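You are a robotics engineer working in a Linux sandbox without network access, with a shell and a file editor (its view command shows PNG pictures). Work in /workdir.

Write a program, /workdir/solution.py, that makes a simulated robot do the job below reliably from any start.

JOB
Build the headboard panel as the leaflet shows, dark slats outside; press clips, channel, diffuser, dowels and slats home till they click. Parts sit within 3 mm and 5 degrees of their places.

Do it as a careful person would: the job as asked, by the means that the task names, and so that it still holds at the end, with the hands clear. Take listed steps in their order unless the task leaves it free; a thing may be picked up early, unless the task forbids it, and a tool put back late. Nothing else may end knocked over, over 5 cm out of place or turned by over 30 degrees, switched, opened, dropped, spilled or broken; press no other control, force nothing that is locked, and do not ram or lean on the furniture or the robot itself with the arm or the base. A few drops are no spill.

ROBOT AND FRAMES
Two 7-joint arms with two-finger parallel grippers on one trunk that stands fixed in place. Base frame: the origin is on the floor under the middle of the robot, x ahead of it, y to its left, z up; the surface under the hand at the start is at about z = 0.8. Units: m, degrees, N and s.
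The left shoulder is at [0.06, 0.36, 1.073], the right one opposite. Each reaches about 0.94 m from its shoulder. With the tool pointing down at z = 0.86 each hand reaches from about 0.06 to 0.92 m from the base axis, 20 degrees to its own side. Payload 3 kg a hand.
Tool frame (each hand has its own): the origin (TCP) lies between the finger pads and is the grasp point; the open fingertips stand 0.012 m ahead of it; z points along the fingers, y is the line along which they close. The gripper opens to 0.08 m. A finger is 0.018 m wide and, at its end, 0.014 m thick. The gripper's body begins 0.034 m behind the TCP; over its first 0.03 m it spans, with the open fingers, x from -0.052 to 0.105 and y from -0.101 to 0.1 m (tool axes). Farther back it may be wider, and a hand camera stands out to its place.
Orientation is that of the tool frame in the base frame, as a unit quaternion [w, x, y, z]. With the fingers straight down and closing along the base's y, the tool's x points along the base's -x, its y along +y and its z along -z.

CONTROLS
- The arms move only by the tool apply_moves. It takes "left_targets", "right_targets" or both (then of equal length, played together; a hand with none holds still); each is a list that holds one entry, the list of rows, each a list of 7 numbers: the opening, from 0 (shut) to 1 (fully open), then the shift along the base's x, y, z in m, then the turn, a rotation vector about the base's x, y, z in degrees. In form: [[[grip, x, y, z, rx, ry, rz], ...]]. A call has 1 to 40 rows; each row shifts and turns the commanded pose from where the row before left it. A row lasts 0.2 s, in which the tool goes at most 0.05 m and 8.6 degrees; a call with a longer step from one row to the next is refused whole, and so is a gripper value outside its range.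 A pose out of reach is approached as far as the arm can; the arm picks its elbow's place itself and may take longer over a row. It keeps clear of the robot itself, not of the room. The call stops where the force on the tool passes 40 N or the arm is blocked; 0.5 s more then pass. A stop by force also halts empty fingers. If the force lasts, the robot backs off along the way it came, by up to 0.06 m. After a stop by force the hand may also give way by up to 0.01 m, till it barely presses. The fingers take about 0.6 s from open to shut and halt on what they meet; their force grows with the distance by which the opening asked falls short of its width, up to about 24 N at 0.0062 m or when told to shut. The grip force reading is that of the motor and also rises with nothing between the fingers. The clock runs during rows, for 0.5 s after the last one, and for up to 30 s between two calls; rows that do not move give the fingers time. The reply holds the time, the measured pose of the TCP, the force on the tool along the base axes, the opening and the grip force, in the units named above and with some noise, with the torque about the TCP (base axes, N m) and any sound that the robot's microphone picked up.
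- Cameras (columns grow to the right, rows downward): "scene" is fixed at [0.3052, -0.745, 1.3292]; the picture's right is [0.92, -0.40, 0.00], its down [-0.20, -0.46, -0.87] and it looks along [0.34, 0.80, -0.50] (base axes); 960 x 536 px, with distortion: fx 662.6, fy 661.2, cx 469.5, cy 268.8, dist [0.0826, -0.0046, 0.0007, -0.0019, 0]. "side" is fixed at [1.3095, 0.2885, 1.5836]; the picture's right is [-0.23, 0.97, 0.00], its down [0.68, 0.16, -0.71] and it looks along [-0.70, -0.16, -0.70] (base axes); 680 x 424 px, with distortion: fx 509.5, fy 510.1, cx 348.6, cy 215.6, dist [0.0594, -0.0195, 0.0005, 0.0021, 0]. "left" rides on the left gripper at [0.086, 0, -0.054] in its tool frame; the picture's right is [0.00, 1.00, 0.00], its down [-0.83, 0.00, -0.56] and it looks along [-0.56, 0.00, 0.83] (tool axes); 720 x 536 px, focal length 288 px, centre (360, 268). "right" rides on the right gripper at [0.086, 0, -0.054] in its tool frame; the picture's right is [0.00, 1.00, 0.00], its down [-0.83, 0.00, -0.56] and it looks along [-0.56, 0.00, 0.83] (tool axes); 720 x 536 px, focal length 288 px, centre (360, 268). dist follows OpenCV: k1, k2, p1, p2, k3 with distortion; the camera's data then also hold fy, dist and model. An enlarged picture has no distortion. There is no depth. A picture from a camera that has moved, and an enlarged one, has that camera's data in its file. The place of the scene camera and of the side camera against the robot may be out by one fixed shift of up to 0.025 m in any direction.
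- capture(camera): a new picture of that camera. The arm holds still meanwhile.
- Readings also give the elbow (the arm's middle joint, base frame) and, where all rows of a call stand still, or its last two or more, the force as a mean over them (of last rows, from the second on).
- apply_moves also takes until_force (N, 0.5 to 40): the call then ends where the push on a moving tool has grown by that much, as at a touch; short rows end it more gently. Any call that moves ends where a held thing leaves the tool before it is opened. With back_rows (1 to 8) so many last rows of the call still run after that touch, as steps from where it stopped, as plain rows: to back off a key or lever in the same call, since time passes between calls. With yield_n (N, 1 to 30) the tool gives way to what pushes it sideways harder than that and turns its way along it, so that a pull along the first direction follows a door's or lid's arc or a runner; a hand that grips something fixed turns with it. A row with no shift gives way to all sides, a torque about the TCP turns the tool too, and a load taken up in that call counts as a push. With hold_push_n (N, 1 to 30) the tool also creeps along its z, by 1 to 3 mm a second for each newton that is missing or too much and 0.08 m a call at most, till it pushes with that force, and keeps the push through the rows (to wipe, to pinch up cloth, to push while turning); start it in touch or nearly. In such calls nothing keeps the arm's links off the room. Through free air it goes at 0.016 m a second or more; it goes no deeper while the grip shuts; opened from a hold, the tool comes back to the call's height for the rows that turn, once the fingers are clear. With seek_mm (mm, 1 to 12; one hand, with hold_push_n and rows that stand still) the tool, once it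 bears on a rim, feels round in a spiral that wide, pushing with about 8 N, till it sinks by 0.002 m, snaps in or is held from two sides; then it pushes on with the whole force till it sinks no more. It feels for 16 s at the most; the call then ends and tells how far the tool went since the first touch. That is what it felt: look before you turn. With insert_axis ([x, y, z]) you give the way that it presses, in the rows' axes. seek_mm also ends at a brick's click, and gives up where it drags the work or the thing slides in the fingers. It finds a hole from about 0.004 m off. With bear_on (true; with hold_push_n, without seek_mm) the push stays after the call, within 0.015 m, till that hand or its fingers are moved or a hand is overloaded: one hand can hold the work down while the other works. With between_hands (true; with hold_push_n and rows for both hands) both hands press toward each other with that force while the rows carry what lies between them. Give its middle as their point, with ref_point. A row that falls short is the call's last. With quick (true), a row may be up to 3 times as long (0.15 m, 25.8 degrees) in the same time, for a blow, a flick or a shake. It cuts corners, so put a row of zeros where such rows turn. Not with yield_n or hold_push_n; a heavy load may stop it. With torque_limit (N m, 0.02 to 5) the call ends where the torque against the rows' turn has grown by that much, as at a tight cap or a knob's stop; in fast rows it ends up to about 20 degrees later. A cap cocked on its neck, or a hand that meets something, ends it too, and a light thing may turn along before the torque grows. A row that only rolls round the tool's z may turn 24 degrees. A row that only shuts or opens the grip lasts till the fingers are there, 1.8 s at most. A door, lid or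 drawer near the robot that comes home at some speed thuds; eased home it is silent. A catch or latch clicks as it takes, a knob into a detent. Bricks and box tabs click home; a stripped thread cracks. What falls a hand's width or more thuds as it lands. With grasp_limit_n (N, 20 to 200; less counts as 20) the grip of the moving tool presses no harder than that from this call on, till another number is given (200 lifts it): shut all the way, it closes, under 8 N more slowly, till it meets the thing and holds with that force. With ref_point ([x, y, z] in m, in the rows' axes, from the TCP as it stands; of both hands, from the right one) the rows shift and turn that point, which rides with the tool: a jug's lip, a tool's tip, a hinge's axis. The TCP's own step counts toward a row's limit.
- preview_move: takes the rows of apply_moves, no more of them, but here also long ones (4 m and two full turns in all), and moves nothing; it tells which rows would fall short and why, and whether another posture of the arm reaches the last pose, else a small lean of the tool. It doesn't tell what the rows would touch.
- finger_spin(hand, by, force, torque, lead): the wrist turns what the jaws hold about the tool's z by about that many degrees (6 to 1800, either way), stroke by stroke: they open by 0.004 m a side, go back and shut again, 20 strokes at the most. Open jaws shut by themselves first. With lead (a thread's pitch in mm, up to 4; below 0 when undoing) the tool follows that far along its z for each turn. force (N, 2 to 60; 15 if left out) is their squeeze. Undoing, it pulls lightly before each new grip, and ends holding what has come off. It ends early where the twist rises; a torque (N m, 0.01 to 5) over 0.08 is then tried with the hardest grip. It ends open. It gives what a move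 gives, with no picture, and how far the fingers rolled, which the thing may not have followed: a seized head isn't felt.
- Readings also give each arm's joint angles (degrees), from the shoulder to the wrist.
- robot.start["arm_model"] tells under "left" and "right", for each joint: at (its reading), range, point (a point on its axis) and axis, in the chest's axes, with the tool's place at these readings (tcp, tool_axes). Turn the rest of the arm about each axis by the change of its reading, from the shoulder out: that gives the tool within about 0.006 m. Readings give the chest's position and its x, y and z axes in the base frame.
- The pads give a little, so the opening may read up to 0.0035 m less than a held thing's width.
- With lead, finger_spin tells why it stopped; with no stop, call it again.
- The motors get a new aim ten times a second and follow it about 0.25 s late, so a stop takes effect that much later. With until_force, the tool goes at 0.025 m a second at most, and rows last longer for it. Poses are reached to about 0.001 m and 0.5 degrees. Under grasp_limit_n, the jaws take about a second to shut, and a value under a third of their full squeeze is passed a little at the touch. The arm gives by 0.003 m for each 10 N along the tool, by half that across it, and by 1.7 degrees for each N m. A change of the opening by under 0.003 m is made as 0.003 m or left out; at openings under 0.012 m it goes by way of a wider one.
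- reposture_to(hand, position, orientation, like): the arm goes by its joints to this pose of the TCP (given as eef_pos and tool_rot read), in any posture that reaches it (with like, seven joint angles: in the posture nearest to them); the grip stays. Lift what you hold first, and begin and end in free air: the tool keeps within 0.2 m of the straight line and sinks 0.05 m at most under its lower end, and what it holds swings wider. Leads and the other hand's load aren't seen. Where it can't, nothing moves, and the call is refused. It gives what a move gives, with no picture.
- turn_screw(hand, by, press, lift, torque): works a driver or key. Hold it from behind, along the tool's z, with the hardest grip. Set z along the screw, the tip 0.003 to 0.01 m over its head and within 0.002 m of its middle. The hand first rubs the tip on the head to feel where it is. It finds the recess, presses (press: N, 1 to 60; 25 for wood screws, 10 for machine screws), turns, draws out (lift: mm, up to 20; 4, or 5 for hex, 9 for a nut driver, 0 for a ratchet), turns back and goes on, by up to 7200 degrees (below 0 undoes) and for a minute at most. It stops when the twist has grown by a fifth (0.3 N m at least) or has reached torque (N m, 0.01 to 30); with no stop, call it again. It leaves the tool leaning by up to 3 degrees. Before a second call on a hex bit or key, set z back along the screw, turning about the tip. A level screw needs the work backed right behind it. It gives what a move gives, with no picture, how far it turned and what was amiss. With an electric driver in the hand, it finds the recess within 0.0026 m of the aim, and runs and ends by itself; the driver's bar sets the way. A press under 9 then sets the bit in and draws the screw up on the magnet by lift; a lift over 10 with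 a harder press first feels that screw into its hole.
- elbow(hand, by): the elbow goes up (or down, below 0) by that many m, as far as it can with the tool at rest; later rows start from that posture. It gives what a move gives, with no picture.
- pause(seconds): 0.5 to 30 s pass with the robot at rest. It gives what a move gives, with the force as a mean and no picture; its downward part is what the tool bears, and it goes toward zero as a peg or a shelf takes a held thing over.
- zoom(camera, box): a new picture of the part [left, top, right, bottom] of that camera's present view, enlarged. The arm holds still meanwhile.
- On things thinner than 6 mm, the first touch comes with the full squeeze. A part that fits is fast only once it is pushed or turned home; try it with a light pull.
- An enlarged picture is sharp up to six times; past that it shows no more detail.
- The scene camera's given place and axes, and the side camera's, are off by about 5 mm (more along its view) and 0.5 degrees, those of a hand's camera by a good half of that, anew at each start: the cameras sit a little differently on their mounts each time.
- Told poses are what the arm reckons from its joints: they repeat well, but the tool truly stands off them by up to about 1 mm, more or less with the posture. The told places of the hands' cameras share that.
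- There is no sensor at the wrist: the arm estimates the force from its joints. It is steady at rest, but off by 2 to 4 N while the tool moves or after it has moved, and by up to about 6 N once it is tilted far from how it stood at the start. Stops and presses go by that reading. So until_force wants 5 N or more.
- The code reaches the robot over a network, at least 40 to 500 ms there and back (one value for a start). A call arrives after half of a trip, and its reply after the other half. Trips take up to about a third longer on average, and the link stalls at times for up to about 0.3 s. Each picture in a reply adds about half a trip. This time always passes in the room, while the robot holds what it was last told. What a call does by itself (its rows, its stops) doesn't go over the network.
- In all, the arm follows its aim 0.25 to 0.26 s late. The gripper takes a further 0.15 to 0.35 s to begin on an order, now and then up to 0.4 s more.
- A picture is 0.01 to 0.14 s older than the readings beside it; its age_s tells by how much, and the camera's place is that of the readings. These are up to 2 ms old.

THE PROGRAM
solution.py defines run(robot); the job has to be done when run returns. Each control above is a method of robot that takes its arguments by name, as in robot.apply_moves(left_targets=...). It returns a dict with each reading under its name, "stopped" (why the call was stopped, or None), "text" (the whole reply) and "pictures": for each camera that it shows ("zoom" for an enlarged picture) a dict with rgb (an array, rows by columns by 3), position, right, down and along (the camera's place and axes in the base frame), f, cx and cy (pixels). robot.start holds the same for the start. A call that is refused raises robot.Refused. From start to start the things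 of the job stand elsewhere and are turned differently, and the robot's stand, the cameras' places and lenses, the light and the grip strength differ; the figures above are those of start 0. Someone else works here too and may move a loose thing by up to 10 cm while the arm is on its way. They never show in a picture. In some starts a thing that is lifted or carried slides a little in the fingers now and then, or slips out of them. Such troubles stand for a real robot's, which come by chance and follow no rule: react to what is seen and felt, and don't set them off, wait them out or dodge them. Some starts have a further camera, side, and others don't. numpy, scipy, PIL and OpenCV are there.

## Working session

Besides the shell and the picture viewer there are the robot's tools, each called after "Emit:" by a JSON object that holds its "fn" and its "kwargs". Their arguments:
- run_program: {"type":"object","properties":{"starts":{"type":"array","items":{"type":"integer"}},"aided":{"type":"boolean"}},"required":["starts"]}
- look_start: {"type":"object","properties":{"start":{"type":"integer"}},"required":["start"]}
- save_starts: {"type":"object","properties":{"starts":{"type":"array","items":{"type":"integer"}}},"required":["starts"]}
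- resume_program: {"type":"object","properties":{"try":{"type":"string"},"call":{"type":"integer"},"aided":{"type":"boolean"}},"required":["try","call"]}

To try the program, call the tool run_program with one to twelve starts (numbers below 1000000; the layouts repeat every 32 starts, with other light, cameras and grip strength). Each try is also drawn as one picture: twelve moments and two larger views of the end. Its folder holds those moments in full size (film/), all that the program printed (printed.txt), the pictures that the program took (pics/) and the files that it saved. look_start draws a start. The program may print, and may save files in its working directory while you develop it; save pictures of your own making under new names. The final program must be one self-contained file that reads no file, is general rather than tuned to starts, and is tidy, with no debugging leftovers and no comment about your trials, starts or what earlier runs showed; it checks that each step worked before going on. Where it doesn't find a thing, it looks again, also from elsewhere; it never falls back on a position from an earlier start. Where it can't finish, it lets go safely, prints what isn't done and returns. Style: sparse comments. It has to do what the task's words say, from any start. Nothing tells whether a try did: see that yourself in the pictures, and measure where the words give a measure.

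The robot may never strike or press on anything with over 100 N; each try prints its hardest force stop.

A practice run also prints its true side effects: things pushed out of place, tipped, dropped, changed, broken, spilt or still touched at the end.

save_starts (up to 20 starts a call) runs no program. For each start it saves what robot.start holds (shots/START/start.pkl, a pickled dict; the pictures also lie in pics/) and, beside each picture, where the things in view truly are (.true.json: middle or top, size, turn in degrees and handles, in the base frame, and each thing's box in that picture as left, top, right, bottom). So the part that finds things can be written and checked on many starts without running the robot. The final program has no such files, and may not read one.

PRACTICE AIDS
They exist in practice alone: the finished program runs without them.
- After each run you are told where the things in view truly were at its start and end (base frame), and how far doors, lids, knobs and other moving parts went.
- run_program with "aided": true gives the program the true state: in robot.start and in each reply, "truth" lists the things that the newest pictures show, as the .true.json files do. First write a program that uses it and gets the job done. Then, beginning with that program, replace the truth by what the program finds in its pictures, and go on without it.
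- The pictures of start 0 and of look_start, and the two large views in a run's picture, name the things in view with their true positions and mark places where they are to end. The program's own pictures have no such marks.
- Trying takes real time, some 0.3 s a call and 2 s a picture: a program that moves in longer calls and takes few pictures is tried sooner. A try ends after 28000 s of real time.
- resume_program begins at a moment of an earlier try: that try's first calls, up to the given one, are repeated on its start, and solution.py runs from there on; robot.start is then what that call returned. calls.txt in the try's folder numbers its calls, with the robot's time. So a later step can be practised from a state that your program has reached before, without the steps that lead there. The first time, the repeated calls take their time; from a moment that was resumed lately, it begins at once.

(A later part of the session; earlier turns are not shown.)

```bash
cd /workdir && cat src/e_find.py src/f_job.py src/g_plan.py
```

```text
MAT, TABLE = -18 * MM, -27 * MM
AREA = vec(-0.2, -0.66), vec(0.28, 0.70)


def mat_tone(views, board):
    """Colour of the mat, which serves as the camera's grey card."""
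    grid = level_grid((-0.14, -0.42), (0.13, 0.42), 5 * MM, MAT).reshape(-1, 3)
    points = board @ grid[abs(grid[:, 1]) > 0.15]
    found = np.concatenate([tones(sample(v.smooth(0.7), v.project(points[in_sight(v, points)])[0])) for v in views])
    return np.median(found[found[:, 1] < np.percentile(found[:, 1], 40)], 0)


def plan_view(views, grid, layers):
    """Mean over the pictures of what layers(view, pixels) gives on a level grid; steep views count most."""
    total, weights = np.zeros(grid.shape, np.float32), np.full(grid.shape[:2], 1e-3, np.float32)
    coarse = grid[::8, ::8]
    for view in views:
        seen = in_sight(view, coarse.reshape(-1, 3)).reshape(coarse.shape[:2])
        seen = ndi.binary_erosion(seen, border_value=1) * unit(view.camera.p - coarse)[..., 2] ** 6
        weight = np.kron(np.float32(seen), np.ones((8, 8), np.float32))[:len(grid), :grid.shape[1]]
        for box in ndi.find_objects(np.uint8(weight > 0)):
            total[box] += np.dstack(layers(view, view.project(grid[box])[0])) * weight[box][..., None]
            weights[box] += weight[box]
    return total / weights[..., None]


def outlines(maps, length, width, angles):
    """Places (row, column, angle) where a rectangle's edges and colour show, the best first."""
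    rows, columns = np.nonzero(cv2.blur(maps[..., 2], (int(width),) * 2) > 0.25)
    if not len(rows):
        return []
    spots, found = np.c_[columns, rows].astype(float), []
    half_length, half_width = int(round(length / 2)), int(round(width / 2))
    for angle in angles:
        c, s = np.cos(np.radians(angle)), np.sin(np.radians(angle))
        axes = np.array([[s, c], [c, -s]])
        low, high = (spots @ axes.T).min(0) - width, (spots @ axes.T).max(0) + width
        a, b, colour = cv2.split(cv2.warpAffine(maps, np.c_[axes, -low], tuple(np.int32(high - low))))
        lengthwise = a * np.float32(c * c - s * s) - b * np.float32(2 * c * s)
        sides = cv2.blur(lengthwise, (2 * half_length + 1, 1))
        ends = cv2.blur(-lengthwise, (1, 2 * half_width - 1))
        left, right = np.roll(sides, half_width, 0), np.roll(sides, -half_width, 0)
        score = np.minimum(left, right) + 0.3 * (left + right + np.roll(ends, half_length, 1) + np.roll(ends, -half_length, 1))
        score = (score + 0.5) * cv2.blur(colour, (2 * half_length - 1, 2 * half_width - 1))
        for v, u in np.argwhere((score == cv2.dilate(score, np.ones((2 * half_width + 1,) * 2))) & (score > 0.4)):
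            found.append((score[v, u], *((vec(u, v) + low) @ axes)[::-1], angle))
    return sorted(found, reverse=True)


def colour_share(shape, pose, views, others, shade):
    top = {DOWEL: 0, CLIP: -6 * MM}.get(shape, shape.size[2] / 2)
    points = pose @ np.array([[x * shape.size[0], y * shape.size[1], top]
                              for x in np.linspace(-.42, .42, 12) for y in (-.25, .25)])
    found = np.concatenate([view.likeness(shape, view.project(points[in_sight(view, points, others)])[0], shade)
                            for view in views])
    return found.sum() / (len(found) + 1)


def proposals(shape, views, board, base, others):
    """Poses where the part may lie on this level, the likeliest first."""
    step, turn_step = (1.25 * MM, 15) if shape.rod else (2 * MM, 3)
    grid = board @ level_grid(AREA[0], AREA[1] - (0.07 * shape.rod, 0), step, base + shape.size[2] * (0.6 if shape.rod else 1))
    maps = plan_view(views, grid, lambda v, uv: [*edge_field(sample(v.smooth(1), uv), 0.15), v.likeness(shape, uv)])
    for thing in others:
        maps[..., 2][thing.covers(grid)] = 0
    poses = []
    for score, row, column, angle in outlines(maps, *shape.size[:2] / step, range(0, 180, turn_step)):
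        pose = board @ Pose([*(AREA[0] + step * vec(row, column)), base + shape.size[2] / 2], rz(angle))
        if all(np.linalg.norm((pose.p - p.p) @ p.R / shape.size) > 0.4 or abs(wrap(pose.yaw - p.yaw, 180)) > 3 * turn_step
               for p in poses):
            poses.append(pose)
        if len(poses) > 30:
            break
    return poses


def clip_proposals(views, board, base, others):
    """Small grey things with edges in all directions."""
    def layers(view, uv):
        a, b = edge_field(view.smooth(1), 0.15)
        return cv2.split(sample(np.dstack([a, b, np.hypot(a, b)]), uv) * view.likeness(CLIP, uv)[..., None].astype(np.float32))

    grid = board @ level_grid(AREA[0], (0.17, AREA[1][1]), 1.5 * MM, base + 8 * MM)
    maps = plan_view(views, grid, layers)
    for thing in others:
        maps[thing.covers(grid, 2 * MM)] = 0
    a, b, strength = cv2.split(cv2.GaussianBlur(maps, (0, 0), 5))
    score = strength - np.hypot(a, b)
    peaks = (score == ndi.maximum_filter(score, 15)) & (score > 0.25)
    return [Pose(p, board.R) for p in grid[peaks][np.argsort(-score[peaks])]]


def near(things, pose, distance):
    return [t for t in things if t.covers(pose.p, distance) or t.shape.name == "table"]


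def best_views(shape, pose, views, others, count=4):
    points = pose @ (shape.corners * [0.9, 0.5, 0] + UP * shape.size[2] * 0.3)
    worth = [in_sight(v, points, others).mean() * unit(v.camera.p - pose.p)[2] ** 2 for v in views]
    return [views[k] for k in np.argsort(worth)[::-1][:count] if worth[k] > 0.25 * max(worth)]


def scan(shape, poses, shifts, views, blur, others=(), count=1):
    """The best of all poses and shifts; at most one for each pose."""
    scores = np.array([support(shape, pose, views, blur, shifts, others) for pose in poses])
    return [poses[k].moved(shifts[scores[k].argmax()]) for k in np.argsort(-scores.max(1))[:count]]


def merit(shape, pose, views, others, blur, shade=0.3):
    return support(shape, pose, views, blur, others=others)[0] * min(colour_share(shape, pose, views, others, shade) / 0.65, 1)


def clip_poses(p):
    """A clip at this place in all the ways in which it may rest."""
    rests = [rz(yaw) @ R for R, span in ((rx(0), 180), (rx(180), 180), (ry(90), 360), (rx(90), 360)) for yaw in range(0, span, 15)]
    return [Pose(p, R) for R in rests + [ry(tilt) @ R for tilt in (-55, -38, -20, 30) for R in rests[:12]]]


def floor_under(pose, things):
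    return max(t.top for t in things if t.shape.name == "table" or t.shape.name in ("board", "mat") and t.covers(pose.p))


def best_fit(shape, fits, views, others, blur):
    """The fit that the pictures bear out best, with its merit; lying flat is preferred where it suits them too."""
    pose, worth = max(((p, merit(shape, p, views, others, blur)) for p in fits), key=lambda pair: pair[1])
    if shape.rod and worth < 0.7:
        upright = Pose([*pose.p[:2], floor_under(pose, others) + shape.size[0] / 2], ry(90))
        upright = scan(shape, [upright], MM * lattice(steps(21, 1.5), steps(21, 1.5), (0,)), views, 1.2 * MM, others)[0]
        upright = fit_pose(shape, upright, views, (2, 1, 0.6), (1, 3, 3, 0.01, 0.5, 0.5), others)[0]
        if merit(shape, upright, views, others, blur) > worth:
            return upright, merit(shape, upright, views, others, blur)
    flat = Pose([*pose.p[:2], floor_under(pose, others) + shape.size[2] / 2], rz(pose.yaw))
    if abs(flat.p[2] - pose.p[2]) < 4 * MM and (abs(pose.R[2, 0]) < 0.2 if shape.rod else pose.R[2, 2] > 0.96):
        flat = fit_pose(shape, flat, views, (2, 1, 0.6), (3, 3, 0.03, 0.01, 0.01, 3), others)[0]
        flat_worth = merit(shape, flat, views, others, blur)
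        if flat_worth > worth - 0.04:
            return flat, max(worth, flat_worth)
    if shape.rod and abs(pose.R[2, 0]) < 0.7:
        ends = (pose @ Pose([x, 0, 0]) for x in (-13 * MM, 13 * MM))
        pose = pose.moved(UP * np.clip(max(floor_under(end, others) + 4.5 * MM - end.p[2] for end in ends), 0, 3 * MM))
    return pose, worth


def refine(shape, pose, views, others):
    """The pose fitted to the survey's pictures, and how well they bear it out."""
    others = near(others, pose, shape.size[0] / 2 + 0.03)
    views = best_views(shape, pose, views, others)
    if len(views) < 2:
        return pose, 0.0
    if shape is CLIP:
        tries = scan(CLIP, clip_poses(pose.p), MM * lattice(steps(12, 2), steps(12, 2), (-9, -4.5, 0)), views, 1.2 * MM, count=6)
    else:
        turns = lattice(steps(10, 5), steps(28, 14)) if shape.rod else lattice(steps(1.2, 1.2), (0,))
        tries = [Pose(pose.p, rz(yaw) @ pose.R @ ry(pitch)) for yaw, pitch in turns]
        shifts = MM * lattice(steps(6, 2), steps(3, 1.5), steps(6, 2)) @ pose.R.T
        tries = scan(shape, tries, shifts, views, 1.5 * MM, others, 1 + 2 * shape.rod)
    slack = {DOWEL: (5, 5, 5, 0.01, 15, 10), CLIP: (3, 3, 3, 8, 8, 8)}.get(shape, (5, 5, 5, 4, 4, 3))
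    return best_fit(shape, [fit_pose(shape, p, views, (3, 1.5, 1), slack, others)[0] for p in tries], views, others, MM)


def refine_close(shape, pose, views, others):
    """The pose fitted to close pictures, and how well they bear it out."""
    slack = {DOWEL: (5, 5, 5, 0.01, 15, 10), CLIP: (3, 3, 3, 8, 8, 8)}.get(shape, (5, 5, 5, 8, 4, 3))
    turns = lattice((0,), steps(32, 8)) if shape.rod else lattice(steps(8, 8), steps(1, 1) * (8 if shape is CLIP else 1))
    tries = [pose @ Pose([0, 0, 0], rx(roll) @ rz(yaw)) for roll, yaw in turns]
    tries = [pose] + scan(shape, tries, MM * lattice(steps(8, 1.3), steps(6, 1.3), steps(6, 1.3)) @ pose.R.T, views, MM, others, 2)
    if shape is CLIP:
        tries += scan(CLIP, clip_poses(pose.p), MM * lattice(steps(12, 1.5), steps(12, 1.5), steps(4, 2)), views, 1.2 * MM, count=8)
    return best_fit(shape, [fit_pose(shape, p, views, (2.5, 1.2, 0.6), slack, others)[0] for p in tries], views, others, 0.4 * MM)


def refine_held(shape, held, view):
    """The part's pose between the pads, where it may have slid or pivoted, and how well the picture bears it out."""
    long = shape.size[0] > 0.1
    shifts = MM * lattice(steps(45 if long else 9, 1), (0,), steps(8, 1)) @ view.tool.R.T
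    pivots = [view.tool @ Pose([0, 0, 0], ry(angle)) @ held for angle in (steps(12, 1.5) if long else steps(24, 6))]
    slack = (3, 0.5, 3, 0.01, 4, 0.5) if shape.rod else (3, 0.5, 2, 0.7, 3, 0.5)
    tries = [view.tool @ held] + scan(shape, pivots, shifts, [view], 0.7 * MM, count=2)
    if shape.rod:
        tries += scan(shape, pivots, shifts / 3, [view], 0.7 * MM, count=2)
    fits = [fit_pose(shape, p, [view], (1.5, 0.8, 0.5), slack) for p in tries]
    merits = [quality ** 2 if shape.rod else support(shape, p, [view], 0.35 * MM)[0] for p, quality in fits]
    doubts = [0.03 * (k > 0) + 20 * shape.rod * np.linalg.norm(p.p - tries[0].p) for k, (p, _) in enumerate(fits)]
    best = np.argmax(np.subtract(merits, doubts))
    return view.tool.inv() @ fits[best][0], merits[best]


def refine_placed(shape, home, view, others):
    """The pose of a part that should be in its home, and how well the picture bears it out."""
    shifts = MM * lattice(steps(6 if shape is BAR else 1, 1), (0,), np.arange(0, 10))
    slack = (4, 0.5, 0.5, 0.01, 2, 2) if shape.rod else (2 if shape.size[0] > 0.1 else 0.5, 0.5, 4, 1, 2, 0.5)
    tries = [home] + scan(shape, [home], shifts, [view], 0.5 * MM, others)
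    fits = [fit_pose(shape, p, [view], (1.5, 0.8), slack, others)[0] for p in tries]
    merits = [merit(shape, p, [view], others, 0.4 * MM, 1.2) for p in fits]
    best = np.argmax(merits + vec(0.03, 0))
    return fits[best], merits[best]


def find_loose(views, board, fixed, wanted):
    """The loose things in the survey's pictures; wanted tells how many of each shape there should be."""
    things = []
    for shape in (RACK, RAIL, PALE, DARK, BAR, DIFFUSER, DOWEL, CHANNEL, CLIP):
        found = []
        for base in (MAT, TABLE, 0.0, 0.02):
            if sum(worth > 0.72 for _, worth in found) >= wanted[shape]:
                break
            floor = board.p[2] + (min(base, MAT) if shape.rod else base) + 3 * MM
            above = [t for t in fixed + things if t.top > floor and t.shape.name not in ("mat", "board" if base >= 0 else "")]
            guesses = (clip_proposals(views, board, base, above) if shape is CLIP
                       else proposals(shape, views, board, base, above))[:wanted[shape] + 4]
            if shape is DOWEL and base == MAT:
                guesses += [t.pose @ Pose([x, 0, 10 * MM], ry(90)) for t in things if t.shape is RACK for x in RACK.holes[:, 0]]
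            for guess in guesses:
                if sum(worth > 0.78 for _, worth in found) < wanted[shape]:
                    found = distinct(shape, found + [refine(shape, guess, views, fixed + things)], fixed + things)
        things += [Thing(shape, pose, worth) for pose, worth in found[:wanted[shape]]]
    return things


def distinct(shape, found, others):
    """The good finds, without those that share their room with a better one."""
    kept = []
    for pose, worth in sorted(found, key=lambda pair: -pair[1]):
        core = pose @ (np.linspace(-0.4, 0.4, 9)[:, None] * vec(shape.size[0], 0, 0))
        rivals = [t for t in others if t.shape is not RACK or abs(pose.R[2, 0]) < 0.9] + [Thing(shape, p) for p, _ in kept]
        afloat = shape.rod and min(t.distance(core).min() for t in others) > 10 * MM
        if worth > 0.62 and not afloat and all(np.mean(t.distance(core) < 2 * MM) < 0.35 for t in rivals):
            kept.append((pose, worth))
    return kept


def fixtures():
    """The board with its pins and studs, the jig's corners, the mat and the table."""
    boxes = [("board", 0, 0, -9, 240, 250, 18), ("mat", -5, 0, -22.5, 290, 850, 9), ("table", 400, 0, -77, 1200, 2400, 100)]
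    for x, y in lattice((-1, 1), (-1, 1)):
        boxes += [("jig", 111 * x, 131 * y, -15, 40, 10, 6), ("jig", 126 * x, 111 * y, -15, 10, 30, 6),
                  ("pin", 108 * x, 78 * y, 8, 6, 6, 16)]
    boxes += [("stud", x, 0, 2, 6, 6, 4) for x in (-55, 55)]
    return [Thing(Shape(name, box[3:]), Pose(MM * vec(*box[:3]))) for name, *box in boxes]


def calibrate(hand):
    """Finds the board with this hand and measures how its camera truly sits."""
    s, board = hand.side, None
    for x, y in ((0.48, 0.06), (0.56, 0.12), (0.42, 0.0), (0.58, 0.0)):
        hand.go(downward((x, s * y, 1.10)))
        board = find_board(hand.look())
        if board is not None:
            break
    else:
        raise Trouble("the board is not found")
    views, tips = [], []
    for shift, yaw, tilt in (((-.03, 0, .17), 0, 0), ((0, s * .03, .15), -s * 70, 0), ((-.03, s * .03, .15), s * 50, 0),
                             ((-.05, s * .04, .13), 0, -22), ((-.06, s * .05, .14), 0, 15), ((-.05, s * .04, .10), 0, 0)):
        hand.go(hand.within_reach(downward(board.p + shift, yaw, tilt)))
        views.append(hand.look(board @ RINGS, 0.025))
    for opening in (0.03, 0.07):
        hand.set_opening(opening)
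        hand.wait()
        tips.append(hand.look(hand.pose @ finger_edges(opening)[0], 0.012))
    hand.set_opening(0.08)
    hand.mount, hand.board, spread = solve_mount(board, views, tips)
    log("calib", hand.name, show(hand.board), "%.2f" % spread)  # DEV
    if spread > 0.3:
        raise Trouble("the %s camera cannot be calibrated" % hand.name)


# In mm: depths of grip, the grip's place along the part, and the heights over its home at which it is
# still free and at which it has surely entered.
Fitting = namedtuple("Fitting", "bites offset free entered clicks")
FITTINGS = {RAIL: Fitting((15, 11, 7), 0, 16, 12, False),
            CLIP: Fitting((12, 9), 0, 5, 2.5, True),
            CHANNEL: Fitting((11, 8, 5.5), 15, 18, 8, True),
            BAR: Fitting((5,), 15, 4, 1.6, False),
            DIFFUSER: Fitting((8, 5.5), 15, 6, 2.5, True),
            DOWEL: Fitting((12,), 0, 12, 8.5, True),
            PALE: Fitting((11, 8, 5.5), 0, 22, 16, True),
            DARK: Fitting((11, 8, 5.5), 0, 22, 16, True)}
STEPS = [(RAIL, [Pose(MM * vec(x, 0, 11), rz(90)) for x in (108, -108)]),
         (CLIP, [Pose(MM * vec(x, 0, 8)) for x in (55, -55)]),
         (CHANNEL, [Pose(11.5 * MM * UP)]),
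         (BAR, [Pose(10 * MM * UP)]),
         (DIFFUSER, [Pose(22.5 * MM * UP)]),
         (DOWEL, [Pose(ring + 3 * MM * UP, ry(90)) for ring in RINGS]),
         (PALE, [Pose(MM * vec(0, y, 9)) for y in (-52, 52)]),
         (DARK, [Pose(MM * vec(0, y, 9)) for y in (-104, 104)])]
FIXTURES = fixtures()
KEEP_OUT = [Thing(Shape("tools", (300, 700, 70)), Pose(MM * vec(330, -500, 8))),
            Thing(Shape("leaflet", (100, 540, 300)), Pose(MM * vec(305, 110, 78), ry(30)))]
SAFE, RIM = 58 * MM, 19 * MM
FINGER = MM * np.array([(x, y, z) for x in np.linspace(-9, 9, 7) for y, z in (
    *((y, 12.4) for y in np.linspace(0, 14.2, 6)), *lattice((0, 7, 14.2), (8.5, 4.5, 0.5)),
    (9, -5.6), (18, -5.6), (23, -9.6), (28, -13.6), (36, -21))])
GRIPPER_BODY = MM * np.r_[lattice((-52, 0, 40), (-101, -50, 0, 50, 101), (-34,)), lattice((80, 105), (-25, 25), (-44,))]
DOWEL_ALONG = Pose((TIP + 3 * MM) * UP, ry(-90))

# Width: what the pads hold, if known; span: what they have to pass; ready: the part can be fitted from this grip.
Grip = namedtuple("Grip", "tool width span liking ready opening margin", defaults=(0.0, 0.0))


def room(points, obstacles):
    """Least distance from the obstacles for each set of points."""
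    middle = points.reshape(-1, 3).mean(0)
    radius = np.linalg.norm(points - middle, axis=-1).max() + 0.01
    gaps = [t.distance(points).min(-1) for t in obstacles if t.distance(middle) < radius]
    return np.min(gaps + [np.full(points.shape[:-2], 0.01)], 0)


def fingers(opening):
    return np.stack([(FINGER + [0, opening / 2, 0]) * [1, side, 1] for side in (-1, 1)])


def leeway(points, obstacles):
    """Room beside the points; the surface under them may be nearer."""
    below, beside = room(points, obstacles), room(points + 4 * MM * UP, obstacles)
    return np.where(below > 0.6 * MM, np.minimum(beside, below + 2.5 * MM), -1.0)


def frame(x, y):
    y = unit(y - x * (x @ y))
    return np.c_[x, y, np.cross(x, y)]


def level_frame(axis):
    """A frame with x along the axis and y level."""
    return frame(axis, np.cross(UP, axis) + [0, 1e-6, 0])


def stands(thing):
    return thing.shape.rod and abs(thing.pose.R[2, 0]) > 0.85


def tilt_of(tool):
    return np.degrees(np.arcsin(tool.R[2, 0]))


def levelling_tilt(shape, held):
    """The tool's tilt at which the held part is level, or a dowel upright."""
    x, _, z = held.R[:, 0] if shape.rod else -held.R[:, 2]
    angle = np.degrees(np.arctan2(-x, z))
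    if not shape.rod:
        return angle
    if abs(held.R[1, 0]) > 0.7:
        return 0.0
    return wrap(angle, 180) if abs(wrap(angle, 180)) < 30 else wrap(angle - 90, 180)


def bar_grips(thing):
    shape, fitting, pose = thing.shape, FITTINGS[thing.shape], thing.pose
    if pose.R[2, 2] < 0.8:
        return
    for R, dislike in ((pose.R, 0), (level_frame(pose.R[:, 0]), 1))[:1 + (abs(pose.R[2, 1]) > 0.1)]:
        span = abs(R[:, 1] @ pose.R) @ shape.size
        for flip, (k, bite), shift, tilt in product((0, 180), enumerate(fitting.bites), steps(75, 15), (0, -15)[:1 + (shape is RAIL)]):
            offset = fitting.offset + shift
            local = Pose(vec(-offset * MM, 0, shape.size[2] / 2 + TIP - bite * MM), ry(tilt) @ DOWN)
            if abs(offset) <= 60:
                yield Grip(Pose(pose.p, R @ rz(flip)) @ local, shape.size[1], span, -dislike - k - abs(shift) / 20 + tilt / 12,
                           abs(offset) <= (60 if shape is RAIL else 30))


def clip_grips(thing):
    pose = thing.pose
    axis = 1 if abs(pose.R[2, 1]) < 0.7 else 0
    for sign, level, tilt, depth in product((1, -1), (True, False), (None, 0, -15, 15), (4, 1.5, -1)):
        y = sign * unit(pose.R[:, axis] * [1, 1, 0 if level else 1])
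        z = -pose.R[:, 2] if tilt is None else turn(tilt * y) @ -UP
        R = np.roll(frame(y, z), 1, 1)
        tool = Pose(pose.p - R[:, 2] * (TIP - depth * MM), R)
        if R[2, 2] > -0.8 or tilt_of(tool) < -20 or abs(y[2]) > 0.35:
            continue
        lean = levelling_tilt(CLIP, tool.inv() @ pose)
        ready = axis == 1 and abs(lean) < 5 and depth > 0
        left = abs(lean - np.clip(lean, -20, 33))
        yield Grip(tool, CLIP.size[axis], abs(y @ pose.R) @ CLIP.size, depth / 2 - 2 - left / 8 - abs(lean) / 20, ready)


def dowel_grips(thing):
    p, axis = thing.pose.p, thing.pose.R[:, 0]
    if stands(thing):
        for roll in range(0, 360, 30):
            R = level_frame(-axis * np.sign(axis[2])) @ rx(roll)
            yield Grip(Pose(p, R) @ DOWEL_ALONG.inv(), 10 * MM, 10 * MM, 3, True)
        return
    for sign, share in product((1, -1), (1, 0.5, 0)[:1 if abs(axis[2]) < 0.05 else 3]):
        base = Pose(p, level_frame(sign * unit(axis * [1, 1, share])))
        aligned = (1 - share) * abs(axis[2]) < 0.06
        for offset, depth, swivel in product((12, 14, 10, 17, 5, 0), (3.5, 2), (0, 15, -15, 30, -30)):
            tool = base @ Pose(vec(-offset * MM, 0, TIP - depth * MM - (1 - share) * sign * axis[2] * offset * MM), rz(swivel) @ DOWN)
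            span = 10 * MM / np.cos(np.radians(swivel)) + 18 * MM * abs(np.tan(np.radians(swivel)))
            if offset + abs(swivel) / 5 <= 17:
                yield Grip(tool, 10 * MM, span, depth - 3.5 - abs(offset - 12) / 5 - (swivel / 13) ** 2,
                           aligned and 10 <= offset <= 14 and abs(swivel) <= 15)
        for offset, depth, swivel in product((0, 3, -3, 5.5, -5.5), (3.5, 1, -2), steps(30, 10)):
            tool = base @ Pose([0, 0, 0], rz(90 + swivel)) @ Pose(vec(offset * MM, 0, TIP - depth * MM), DOWN)
            if aligned and abs(offset) + abs(swivel) / 4 < 11.5:
                yield Grip(tool, None, (31 if swivel else 30) * MM, depth / 2 - 2 - abs(offset) / 4 - (swivel / 16) ** 2, False)


def all_grips(thing):
    maker = {DOWEL: dowel_grips, CLIP: clip_grips}.get(thing.shape, bar_grips)
    return [g for g in maker(thing) if -22 < tilt_of(g.tool) < 35]


def free_grips(thing, obstacles, scoop=False):
    """The ways to take the thing that leave the fingers room; scooping ones may take a neighbour of its kind along."""
    grips = [g._replace(ready=False, width=None) if scoop else g for g in all_grips(thing)]
    if not grips:
        return []
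    gaps = MM * vec(5, 3.5, 2.2, 1.3, 0.6, 12, 16, 20, 24)[:9 if scoop else 4]
    points = np.array([[g.tool @ fingers(g.span + 2 * gap) for gap in gaps] for g in grips])
    margins = np.minimum(leeway(points, obstacles), gaps[:, None])
    if scoop:
        margins = np.minimum(margins, leeway(points[:, 4], [t for t in obstacles if t.shape is not thing.shape])[:, None] + 0.5 * MM)
    body = room(np.array([g.tool @ GRIPPER_BODY for g in grips]), obstacles)
    free = []
    for grip, margin, clear in zip(grips, margins, body):
        near_gap, far_gap = gaps[margin.argmax(0)]
        least = margin.max(0).min()
        if least > (0.2 if scoop else 1) * MM and clear > 4 * MM and grip.span + near_gap + far_gap < 0.078:
            free.append(grip._replace(tool=grip.tool @ Pose([0, (far_gap - near_gap) / 2, 0]), margin=least,
                                      opening=grip.span + near_gap + far_gap, liking=grip.liking + 2 * min(least / MM, 3.5)))
    return free


def squared(shape, held):
    """The part's pose in the hand once the pads have centred it and turned it square."""
    if shape.rod:
        axis = held.R[:, 0]
        if abs(axis[1]) > 0.8:
            return Pose(held.p * [1, 0, 1], rz(90))
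        sign = np.sign(axis[2] if abs(axis[2]) > 0.7 else axis[0])
        return Pose(held.p * [1, 0, 1], frame(unit(sign * axis * [1, 0, 1]), vec(0, 1, 0)))
    axis = held.R[:, abs(held.R[1]).argmax()]
    swing = np.cross(axis * np.sign(axis[1]), [0, 1, 0])
    R = turn(unit(swing) * np.degrees(np.arcsin(np.linalg.norm(swing)))) @ held.R
    return Pose(held.p * [1, 0, 1], R)


def ways_home(hand, shape, held, homes, obstacles):
    """The homes that the hand can bring the held part to, each with the part's and the tool's pose there."""
    turns = [rx(a) for a in range(0, 360, 45)] if shape.rod else [rz(0), rz(180)]
    ways = []
    for home, R in product(homes, turns):
        part = home @ Pose([0, 0, 0], R)
        tool = hand.board @ part @ held.inv()
        if hand.reaches(tool, 0.706) and -20 < tilt_of(tool) < 30:
            if shape is BAR or room(tool @ fingers(shape.size[1] + 5 * MM), obstacles).min() > 0.5 * MM:
                facing = abs(wrap(hand.yaw_for(tool) + (90 * hand.side if shape is RAIL else 0)))
                ways.append((facing / 90 + 100 * max(hand.stretch(tool) - 0.69, 0), home, part))
    return [way[1:] for way in sorted(ways, key=lambda way: way[0])]
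```

```bash
cd /workdir && sed -n 1,290p src/h_job.py
```

```text
class Job:
    def __init__(self, robot):
        self.robot = robot
        self.hands = [Hand(robot, "right"), Hand(robot, "left")]
        self.loose, self.placed, self.letdowns = [], [], []
        self.wanted = {RACK: 1, **{shape: len(homes) for shape, homes in STEPS}}
        self.board, self.tried, self.felt_home = Pose([0.6, 0, 0.827]), None, False

    def partner(self, hand):
        return self.hands[hand is self.hands[0]]

    def built(self, board):
        return [Thing(t.shape, board @ t.pose) for t in FIXTURES + self.placed]

    def obstacles(self, hand, without=None):
        return (self.built(hand.board) + [Thing(t.shape, hand.board @ t.pose) for t in KEEP_OUT]
                + [t for t in self.loose if t is not without])

    def over(self, hand, pose, height=0.0):
        """The tool's pose drawn back along the fingers to a level where it can move about."""
        rise = max(self.board.p[2] + SAFE + height - pose.p[2], 0)
        return pose.moved(pose.R[:, 2] * rise / pose.R[2, 2])

    def park(self, hand):
        rest = downward([0.45, self.board.p[1] + hand.side * 0.48, 1.06])
        if hand.pose.R[2, 2] > -0.75:
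            hand.repose(downward(hand.aim.p + [0, hand.side * 0.08, 0.02]))
        if not hand.is_at(rest, 5):
            hand.go(self.over(hand, hand.aim), rest)
        if max(abs(hand.joints[2]), abs(hand.joints[4])) > 30:
            hand.repose(rest)

    def prepare(self):
        for hand in self.hands:
            self.park(hand)
        for hand in self.hands:
            for attempt in range(3):
                try:
                    calibrate(hand)
                    break
                except Trouble:
                    if attempt == 2:
                        raise
            self.board = hand.board
            self.park(hand)
        self.survey()

    def survey(self, wide=False):
        """Looks over the whole bench with both hands and lists what lies loose."""
        stations = ((-.085, .02), (.06, .02), (.06, .22), (-.085, .22), (-.085, .42), (.06, .42))
        if wide:
            stations = ((-.12, .1), (.0, .1), (.12, .1), (.12, .32), (.0, .32), (-.12, .32), (-.12, .54), (.0, .54), (.12, .54))
        views = []
        for hand in self.hands:
            self.park(self.partner(hand))
            hand.set_opening(0 if hand.holds else 0.08)
            own = []
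            for x, y in stations:
                hand.go(self.over(hand, hand.aim), hand.within_reach(downward(hand.board @ vec(x, hand.side * y, 0.2))))
                own.append(hand.look())
            hand.neutral = mat_tone(own, hand.board)
            for view in own:
                view.neutral = hand.neutral
            views += own
            self.park(hand)
        self.loose = find_loose(views, self.board, self.built(self.board), self.wanted)
        log("survey", [(t.shape.name, *np.round(self.board.inv() @ t.pose.p / MM).astype(int).tolist(), round(float(t.worth), 2)) for t in self.loose])  # DEV

    def reachable_homes(self, hand, thing, held, homes):
        """Homes that the part can go to straight from this grip, by way of the other hand for a lying dowel."""
        if thing.shape.rod and abs(held.R[2, 0]) < 0.7:
            hand, held = self.partner(hand), DOWEL_ALONG
        return [home for home, _ in ways_home(hand, thing.shape, held, homes, self.built(hand.board))]

    def options(self, hand, thing, homes, scoop=False):
        """The best grips on a thing: one for fitting it at once, one for moving it."""
        best = {}
        for grip in sorted(free_grips(thing, self.obstacles(hand, thing), scoop), key=lambda g: -g.liking):
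            if not hand.reaches(grip.tool, 0.712):
                continue
            score = grip.liking - 60 * max(hand.stretch(grip.tool) - 0.68, 0) - abs(wrap(hand.yaw_for(grip.tool))) / 200
            score -= 3 * sum(h is hand and np.linalg.norm(t.p - grip.tool.p) < 0.015 and t.R[:, 0] @ grip.tool.R[:, 0] > 0.9
                             for h, t in self.letdowns)
            score -= 3 * max(-hand.side * (grip.tool.p[1] - self.board.p[1]) / 0.3, 0) ** 2
            if score > best.get(False, (-99,))[0]:
                best[False] = (score, grip)
            if grip.ready and score > best.get(True, (-99,))[0]:
                if self.reachable_homes(hand, thing, squared(thing.shape, grip.tool.inv() @ thing.pose), homes):
                    best[True] = (score, grip)
        return [(score + (5 + 5 * thing.moved) * direct, hand, thing, grip, direct) for direct, (score, grip) in best.items()]

    def choose(self, things, homes, hands=None):
        """The best of all ways to go on, or None."""
        for scoop in (False, True):
            plans = [plan for thing in things for hand in hands or self.hands for plan in self.options(hand, thing, homes, scoop)]
            if plans:
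                break
        scarce = [hand for hand in self.hands if things and things[0].shape.rod and len(homes) > len(
            {id(home) for home, _ in ways_home(hand, DOWEL, DOWEL_ALONG, homes, [])})]
        on_board = [t for t in things if FIXTURES[0].covers(self.board.inv() @ t.pose.p)]
        bonus = lambda hand, thing, direct: (4 * (direct and hand in scarce and hand.side < 0) + 10 * (thing.worth > 0.7)
                                             + 8 * (thing in on_board))
        return max(plans, key=lambda plan: plan[0] + bonus(plan[1], plan[2], plan[4]), default=None)

    def inspect(self, hand, thing, grip):
        """Takes two close pictures and fits the thing and its neighbours to them."""
        shape = thing.shape
        upright = self.over(hand, downward(grip.tool.p, hand.yaw_for(grip.tool)))
        aside = upright.R[:, 1] * np.sign(upright.R[:, 1] @ (hand.shoulder - upright.p))
        first = upright.moved(0.045 * aside - 0.03 * upright.R[:, 0] + UP * (0.09 if shape.size[0] > 0.1 else 0.035))
        self.park(self.partner(hand))
        if hand.width < 0.05:
            hand.set_opening(0.07)
        views = []
        for station in (first, upright):
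            hand.go(self.over(hand, hand.aim), hand.within_reach(station))
            views.append(hand.look(thing.pose @ shape.corners, 0.03 if thing.moved else 0.022))
        others = near([t for t in self.built(hand.board) + self.loose if t is not thing], thing.pose, shape.size[0] / 2 + 0.03)
        before = thing.pose  # DEV
        thing.pose, thing.worth = refine_close(shape, thing.pose, views, others)
        log("inspect", hand.name, shape.name, show(self.board.inv() @ thing.pose), "moved %.1f worth %.2f last %.2f" % (np.linalg.norm(before.p - thing.pose.p) / MM, thing.worth, merit(shape, thing.pose, views[1:], others, 0.6 * MM)))  # DEV
        if thing.worth < 0.53 or merit(shape, thing.pose, views[1:], others, 0.6 * MM) < 0.65 * thing.worth:
            self.letdowns.append((hand, grip.tool))
            raise Trouble("the %s is not where it was" % shape.name)
        for other in self.loose:
            if other is not thing and other.distance(grip.tool.p) < 0.035:
                slack = (1.5, 1.5, 1.5, 0.01, 4, 4) if other.shape.rod else (1, 1.5, 1.5, 3, 0.5, 0.5)
                other.pose = fit_pose(other.shape, other.pose, views, (2, 1), slack, [thing])[0]

    def pick(self, hand, thing, grip):
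        """Grips and lifts the thing; returns its pose in the hand."""
        tool, shape = grip.tool, thing.shape
        self.letdowns.append((hand, tool))
        hand.grip = grip.opening / 0.08
        hand.go(self.over(hand, tool))
        if grip.margin < 3 * MM:
            entry = tool.moved(-tool.R[:, 2] * (0.02 if shape.size[0] > 0.1 else 0.014))
            if hand.feel(entry):
                hand.settle(entry, 0.35)
        if hand.stopped or not hand.feel(tool) and not hand.is_at(tool, 2):
            raise Trouble("something is in the way of the fingers at the " + shape.name)
        hand.settle(tool, 0.7)
        hand.set_opening(0)
        log("picked", hand.name, shape.name, "width %.1f of %.1f" % (hand.width / MM, (grip.width or 0) / MM), "off", (hand.pose.p - tool.p) / MM)  # DEV
        if not hand.holds or grip.width and not -4 * MM < hand.width - grip.width < 2.5 * MM:
            hand.set_opening(grip.opening)
            raise Trouble("the grip on the %s is not right" % shape.name)
        held = squared(shape, hand.pose.inv() @ thing.pose)
        if shape.rod and abs(held.R[1, 0]) > 0.8 and hand.width < 22 * MM:
            held = Pose(held.p)
        self.loose.remove(thing)
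        hand.load = Thing(shape, held)
        if not hand.feel(hand.aim.moved((-tool.R[:, 2] if stands(thing) else UP) * 0.016), 4 * MM, 12):
            hand.set_opening(grip.opening)
            raise Trouble("the %s does not come along" % shape.name)
        self.carry(hand, Pose(self.over(hand, hand.aim).p * UP + hand.aim.p * [1, 1, 0], hand.aim.R), step=0.025)
        self.letdowns.pop()

    def carry(self, hand, *goals, step=0.04):
        hand.go(*goals, step=step)
        if not hand.holds:
            raise Trouble("the %s has slipped out" % hand.load.shape.name)

    def check_load(self, hand, view=None):
        """Measures how the part sits in the fingers."""
        load = hand.load
        view = view or hand.look(hand.pose @ load.pose @ load.shape.corners, 0.012)
        before = load.pose  # DEV
        load.pose, load.worth = refine_held(load.shape, load.pose, view)
        log("held", hand.name, load.shape.name, before.p / MM, "->", load.pose.p / MM, "turn", rotvec(load.pose.R @ before.R.T), "worth %.2f" % load.worth)  # DEV
        if load.worth < 0.5:
            raise Trouble("the %s is not seen well in the hand" % load.shape.name)

    def useful_holds(self, thing, homes):
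        """Hands and tool poses, in the thing's frame, from which it can be fitted."""
        tools = [thing.pose.inv() @ grip.tool for grip in all_grips(thing) if grip.ready and grip.liking > -3.9]
        return [(hand, tool) for hand, tool in product(self.hands, tools)
                if self.reachable_homes(hand, thing, squared(thing.shape, tool.inv()), homes)]

    def spots(self, hand):
        """Tool and part poses for setting the load down on something flat, near and roomy ones first."""
        shape, held = hand.load.shape, hand.load.pose
        tilt = np.clip(levelling_tilt(shape, held), -20, 33)
        obstacles, spots = self.obstacles(hand), []
        for yaw in (0, 90, -90, 180):
            R = hand.board.R @ downward(UP, yaw, tilt).R
            extent = abs(hand.board.R.T @ R @ held.R) @ shape.size / 2
            lift = max(MM - extent[2] - ((fingers(hand.width) - held.p) @ R[2]).min(), 0)
            places = lattice(steps(0.12, 0.015), steps(0.42, 0.015))
            edge = abs(places) + extent[:2]
            on_board = (edge < vec(0.118, 0.126) - (0.015 if shape.size[0] < 0.1 else -0.002)).all(1)
            on_mat = (edge < (0.135, 0.41)).all(1) & (abs(places[:, 1]) - extent[1] > 0.15)
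            off_holes = np.linalg.norm(places[:, None] - RINGS[:, :2], axis=-1).min(1) > 0.02
            middles = hand.board @ np.c_[places, extent[2] + MAT * on_mat][on_mat | on_board & off_holes]
            cores = middles[:, None] + np.outer(np.linspace(-0.5, 0.5, 13), R @ held.R[:, 0]) * shape.size[0]
            clear = np.min([np.where(t.top > middles[:, 2] - extent[2] + MM, t.distance(cores).min(1), 1) for t in obstacles], 0)
            for middle, gap in zip(middles, clear - shape.size[1] / 2):
                part = Pose(middle, R @ held.R)
                tool = part.moved(UP * lift) @ held.inv()
                if gap > 2 * MM and hand.reaches(tool):
                    spots.append((np.linalg.norm(tool.p - hand.pose.p) + abs(yaw) / 3000 + 10 * max(0.028 - gap, 0), tool, part))
        return [spot[1:] for spot in sorted(spots, key=lambda spot: spot[0])]

    def resting_place(self, hand, homes):
        """A tool pose that sets the load down where it can be gripped for fitting, and the thing as it will lie."""
        shape, obstacles = hand.load.shape, self.obstacles(hand)
        hull = lattice(*(np.linspace(-s / 2, s / 2, int(s / 0.005) + 2) for s in shape.size))
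        found, holds = [], None
        for tool, part in self.spots(hand):
            lying = Thing(shape, part if shape is not CLIP else Pose(part.p, rz(tool.yaw)))
            holds = self.useful_holds(lying, homes) if holds is None else holds
            takers = {h for h, grip in holds if h.reaches(lying.pose @ grip, 0.695)}
            points = np.r_[part @ hull + 3 * MM * UP, (tool @ fingers(hand.width + 0.012)).reshape(-1, 3) + 1.5 * MM * UP]
            if (takers or not found) and min(leeway(points, obstacles), room(tool @ GRIPPER_BODY, obstacles)) > 3 * MM:
                scores = [plan[0] for h in takers for plan in self.options(h, lying, homes) if plan[4]]
                found.append((max(scores, default=-99) - len(found) / 10, tool, lying))
                if not holds or found[-1][0] > 9.5 or len(found) > 15:
                    break
        if found:
            return max(found, key=lambda spot: spot[0])[1:]
        tool = Pose([*self.board.p[:2] + (0, hand.side * 0.07), self.board.p[2] + TIP], hand.aim.R)
        return tool, Thing(shape, tool @ hand.load.pose)

    def set_down(self, hand, homes):
        tool, thing = self.resting_place(hand, homes)
        log("set down", hand.name, thing.shape.name, show(self.board.inv() @ thing.pose), "tilt %.0f" % tilt_of(tool))  # DEV
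        self.carry(hand, self.over(hand, hand.aim), tool.moved(UP * (self.over(hand, tool).p[2] - tool.p[2])))
        if hand.feel(tool.moved(UP * 6 * MM), 4 * MM):
            hand.feel(tool.moved(-UP * 1.5 * MM), 1.5 * MM, 5)
        self.let_go(hand, 0.012)
        self.loose.append(thing)
        self.tried, thing.moved = None, True

    def let_go(self, hand, extra):
        hand.set_opening(hand.width + extra)
        hand.load = None
        hand.go(self.over(hand, hand.aim), step=0.02)

    def hand_over(self, giver):
        """Passes a dowel that lies across one hand's fingers on, so that it points along the other's."""
        taker, side = self.partner(giver), giver.side
        meeting = vec(self.board.p[0], self.board.p[1] / 2, self.board.p[2] + 0.085)
        offer = downward(meeting, -90 * side, -45)
        offer = offer.moved(-offer.R @ giver.load.pose.p)
        approach = offer.moved(vec(0, side * 0.03, 0.04))
        self.carry(giver, downward(approach.p))
        giver.repose(approach, leaning=True)
        self.carry(giver, offer)
        self.check_load(giver)
        if not can_pass(giver.load.pose):
            giver.repose(downward(approach.p))
            return False
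        dowel = taker.board @ giver.board.inv() @ giver.pose @ giver.load.pose
        R = downward(meeting, 90 * side, -45).R
        back = Pose(dowel.p - R[:, 2] * 0.095, R)
        taker.grip = 0.3
        taker.go(downward(back.p - [0, side * 0.05, 0]))
        taker.repose(back, leaning=True)
        taker.go(Pose(dowel.p - R[:, 2] * 0.038, R), step=0.02)
        view = taker.look(dowel @ DOWEL.corners, 0.015)
        seen, quality = fit_pose(DOWEL, dowel, [view], (2, 1, 0.5), (1, 1, 1, 0.01, 1, 1), [Thing(FINGERTIPS, giver.pose @ Pose(UP * MM))])
        log("offer", (seen.p - dowel.p) @ R / MM, "q %.2f" % quality)  # DEV
        if quality < 0.5:
            raise Trouble("the dowel is not seen in the other hand")
        goal = Pose(seen.p - R[:, 2] * (TIP + max(3 * MM, 13.5 * MM + giver.load.pose.p[0])), R)
        if not taker.feel(goal) and not taker.is_at(goal, 2):
            raise Trouble("the hands are in each other's way")
        taker.settle(goal, 0.4)
        taker.set_opening(0)
        if not taker.holds:
            raise Trouble("the dowel was not taken over")
        taker.load, giver.load = Thing(DOWEL, squared(DOWEL, taker.pose.inv() @ seen)), None
        giver.set_opening(0.024)
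        giver.go(giver.aim.moved(-giver.aim.R[:, 2] * 0.06), step=0.03)
        self.park(giver)
        self.carry(taker, taker.aim.moved(UP * 0.03))
        taker.repose(downward(taker.aim.p))
        return True

    def track_board(self, hand, view):
        """Follows the board, which has some play in its jig."""
        others = self.built(hand.board)[len(FIXTURES):]
        if hand.load:
            others.append(Thing(hand.load.shape, view.tool @ hand.load.pose))
        guess = scan(RING_EDGES, [hand.board], MM * lattice(steps(3, 0.75), steps(3, 0.75), (0,)), [view], 0.4 * MM, others)[0]
        board, quality = fit_pose(RING_EDGES, guess, [view], (0.9, 0.6), (2, 2, 0.7, 0.1, 0.1, 0.5), others)
        log("board", hand.name, (board.p - hand.board.p) / MM, "yaw %.2f q %.2f" % (board.yaw, quality))  # DEV
        if quality > 0.5:
            hand.board = Pose(board.p, rz(board.yaw))
        return quality > 0.5
```

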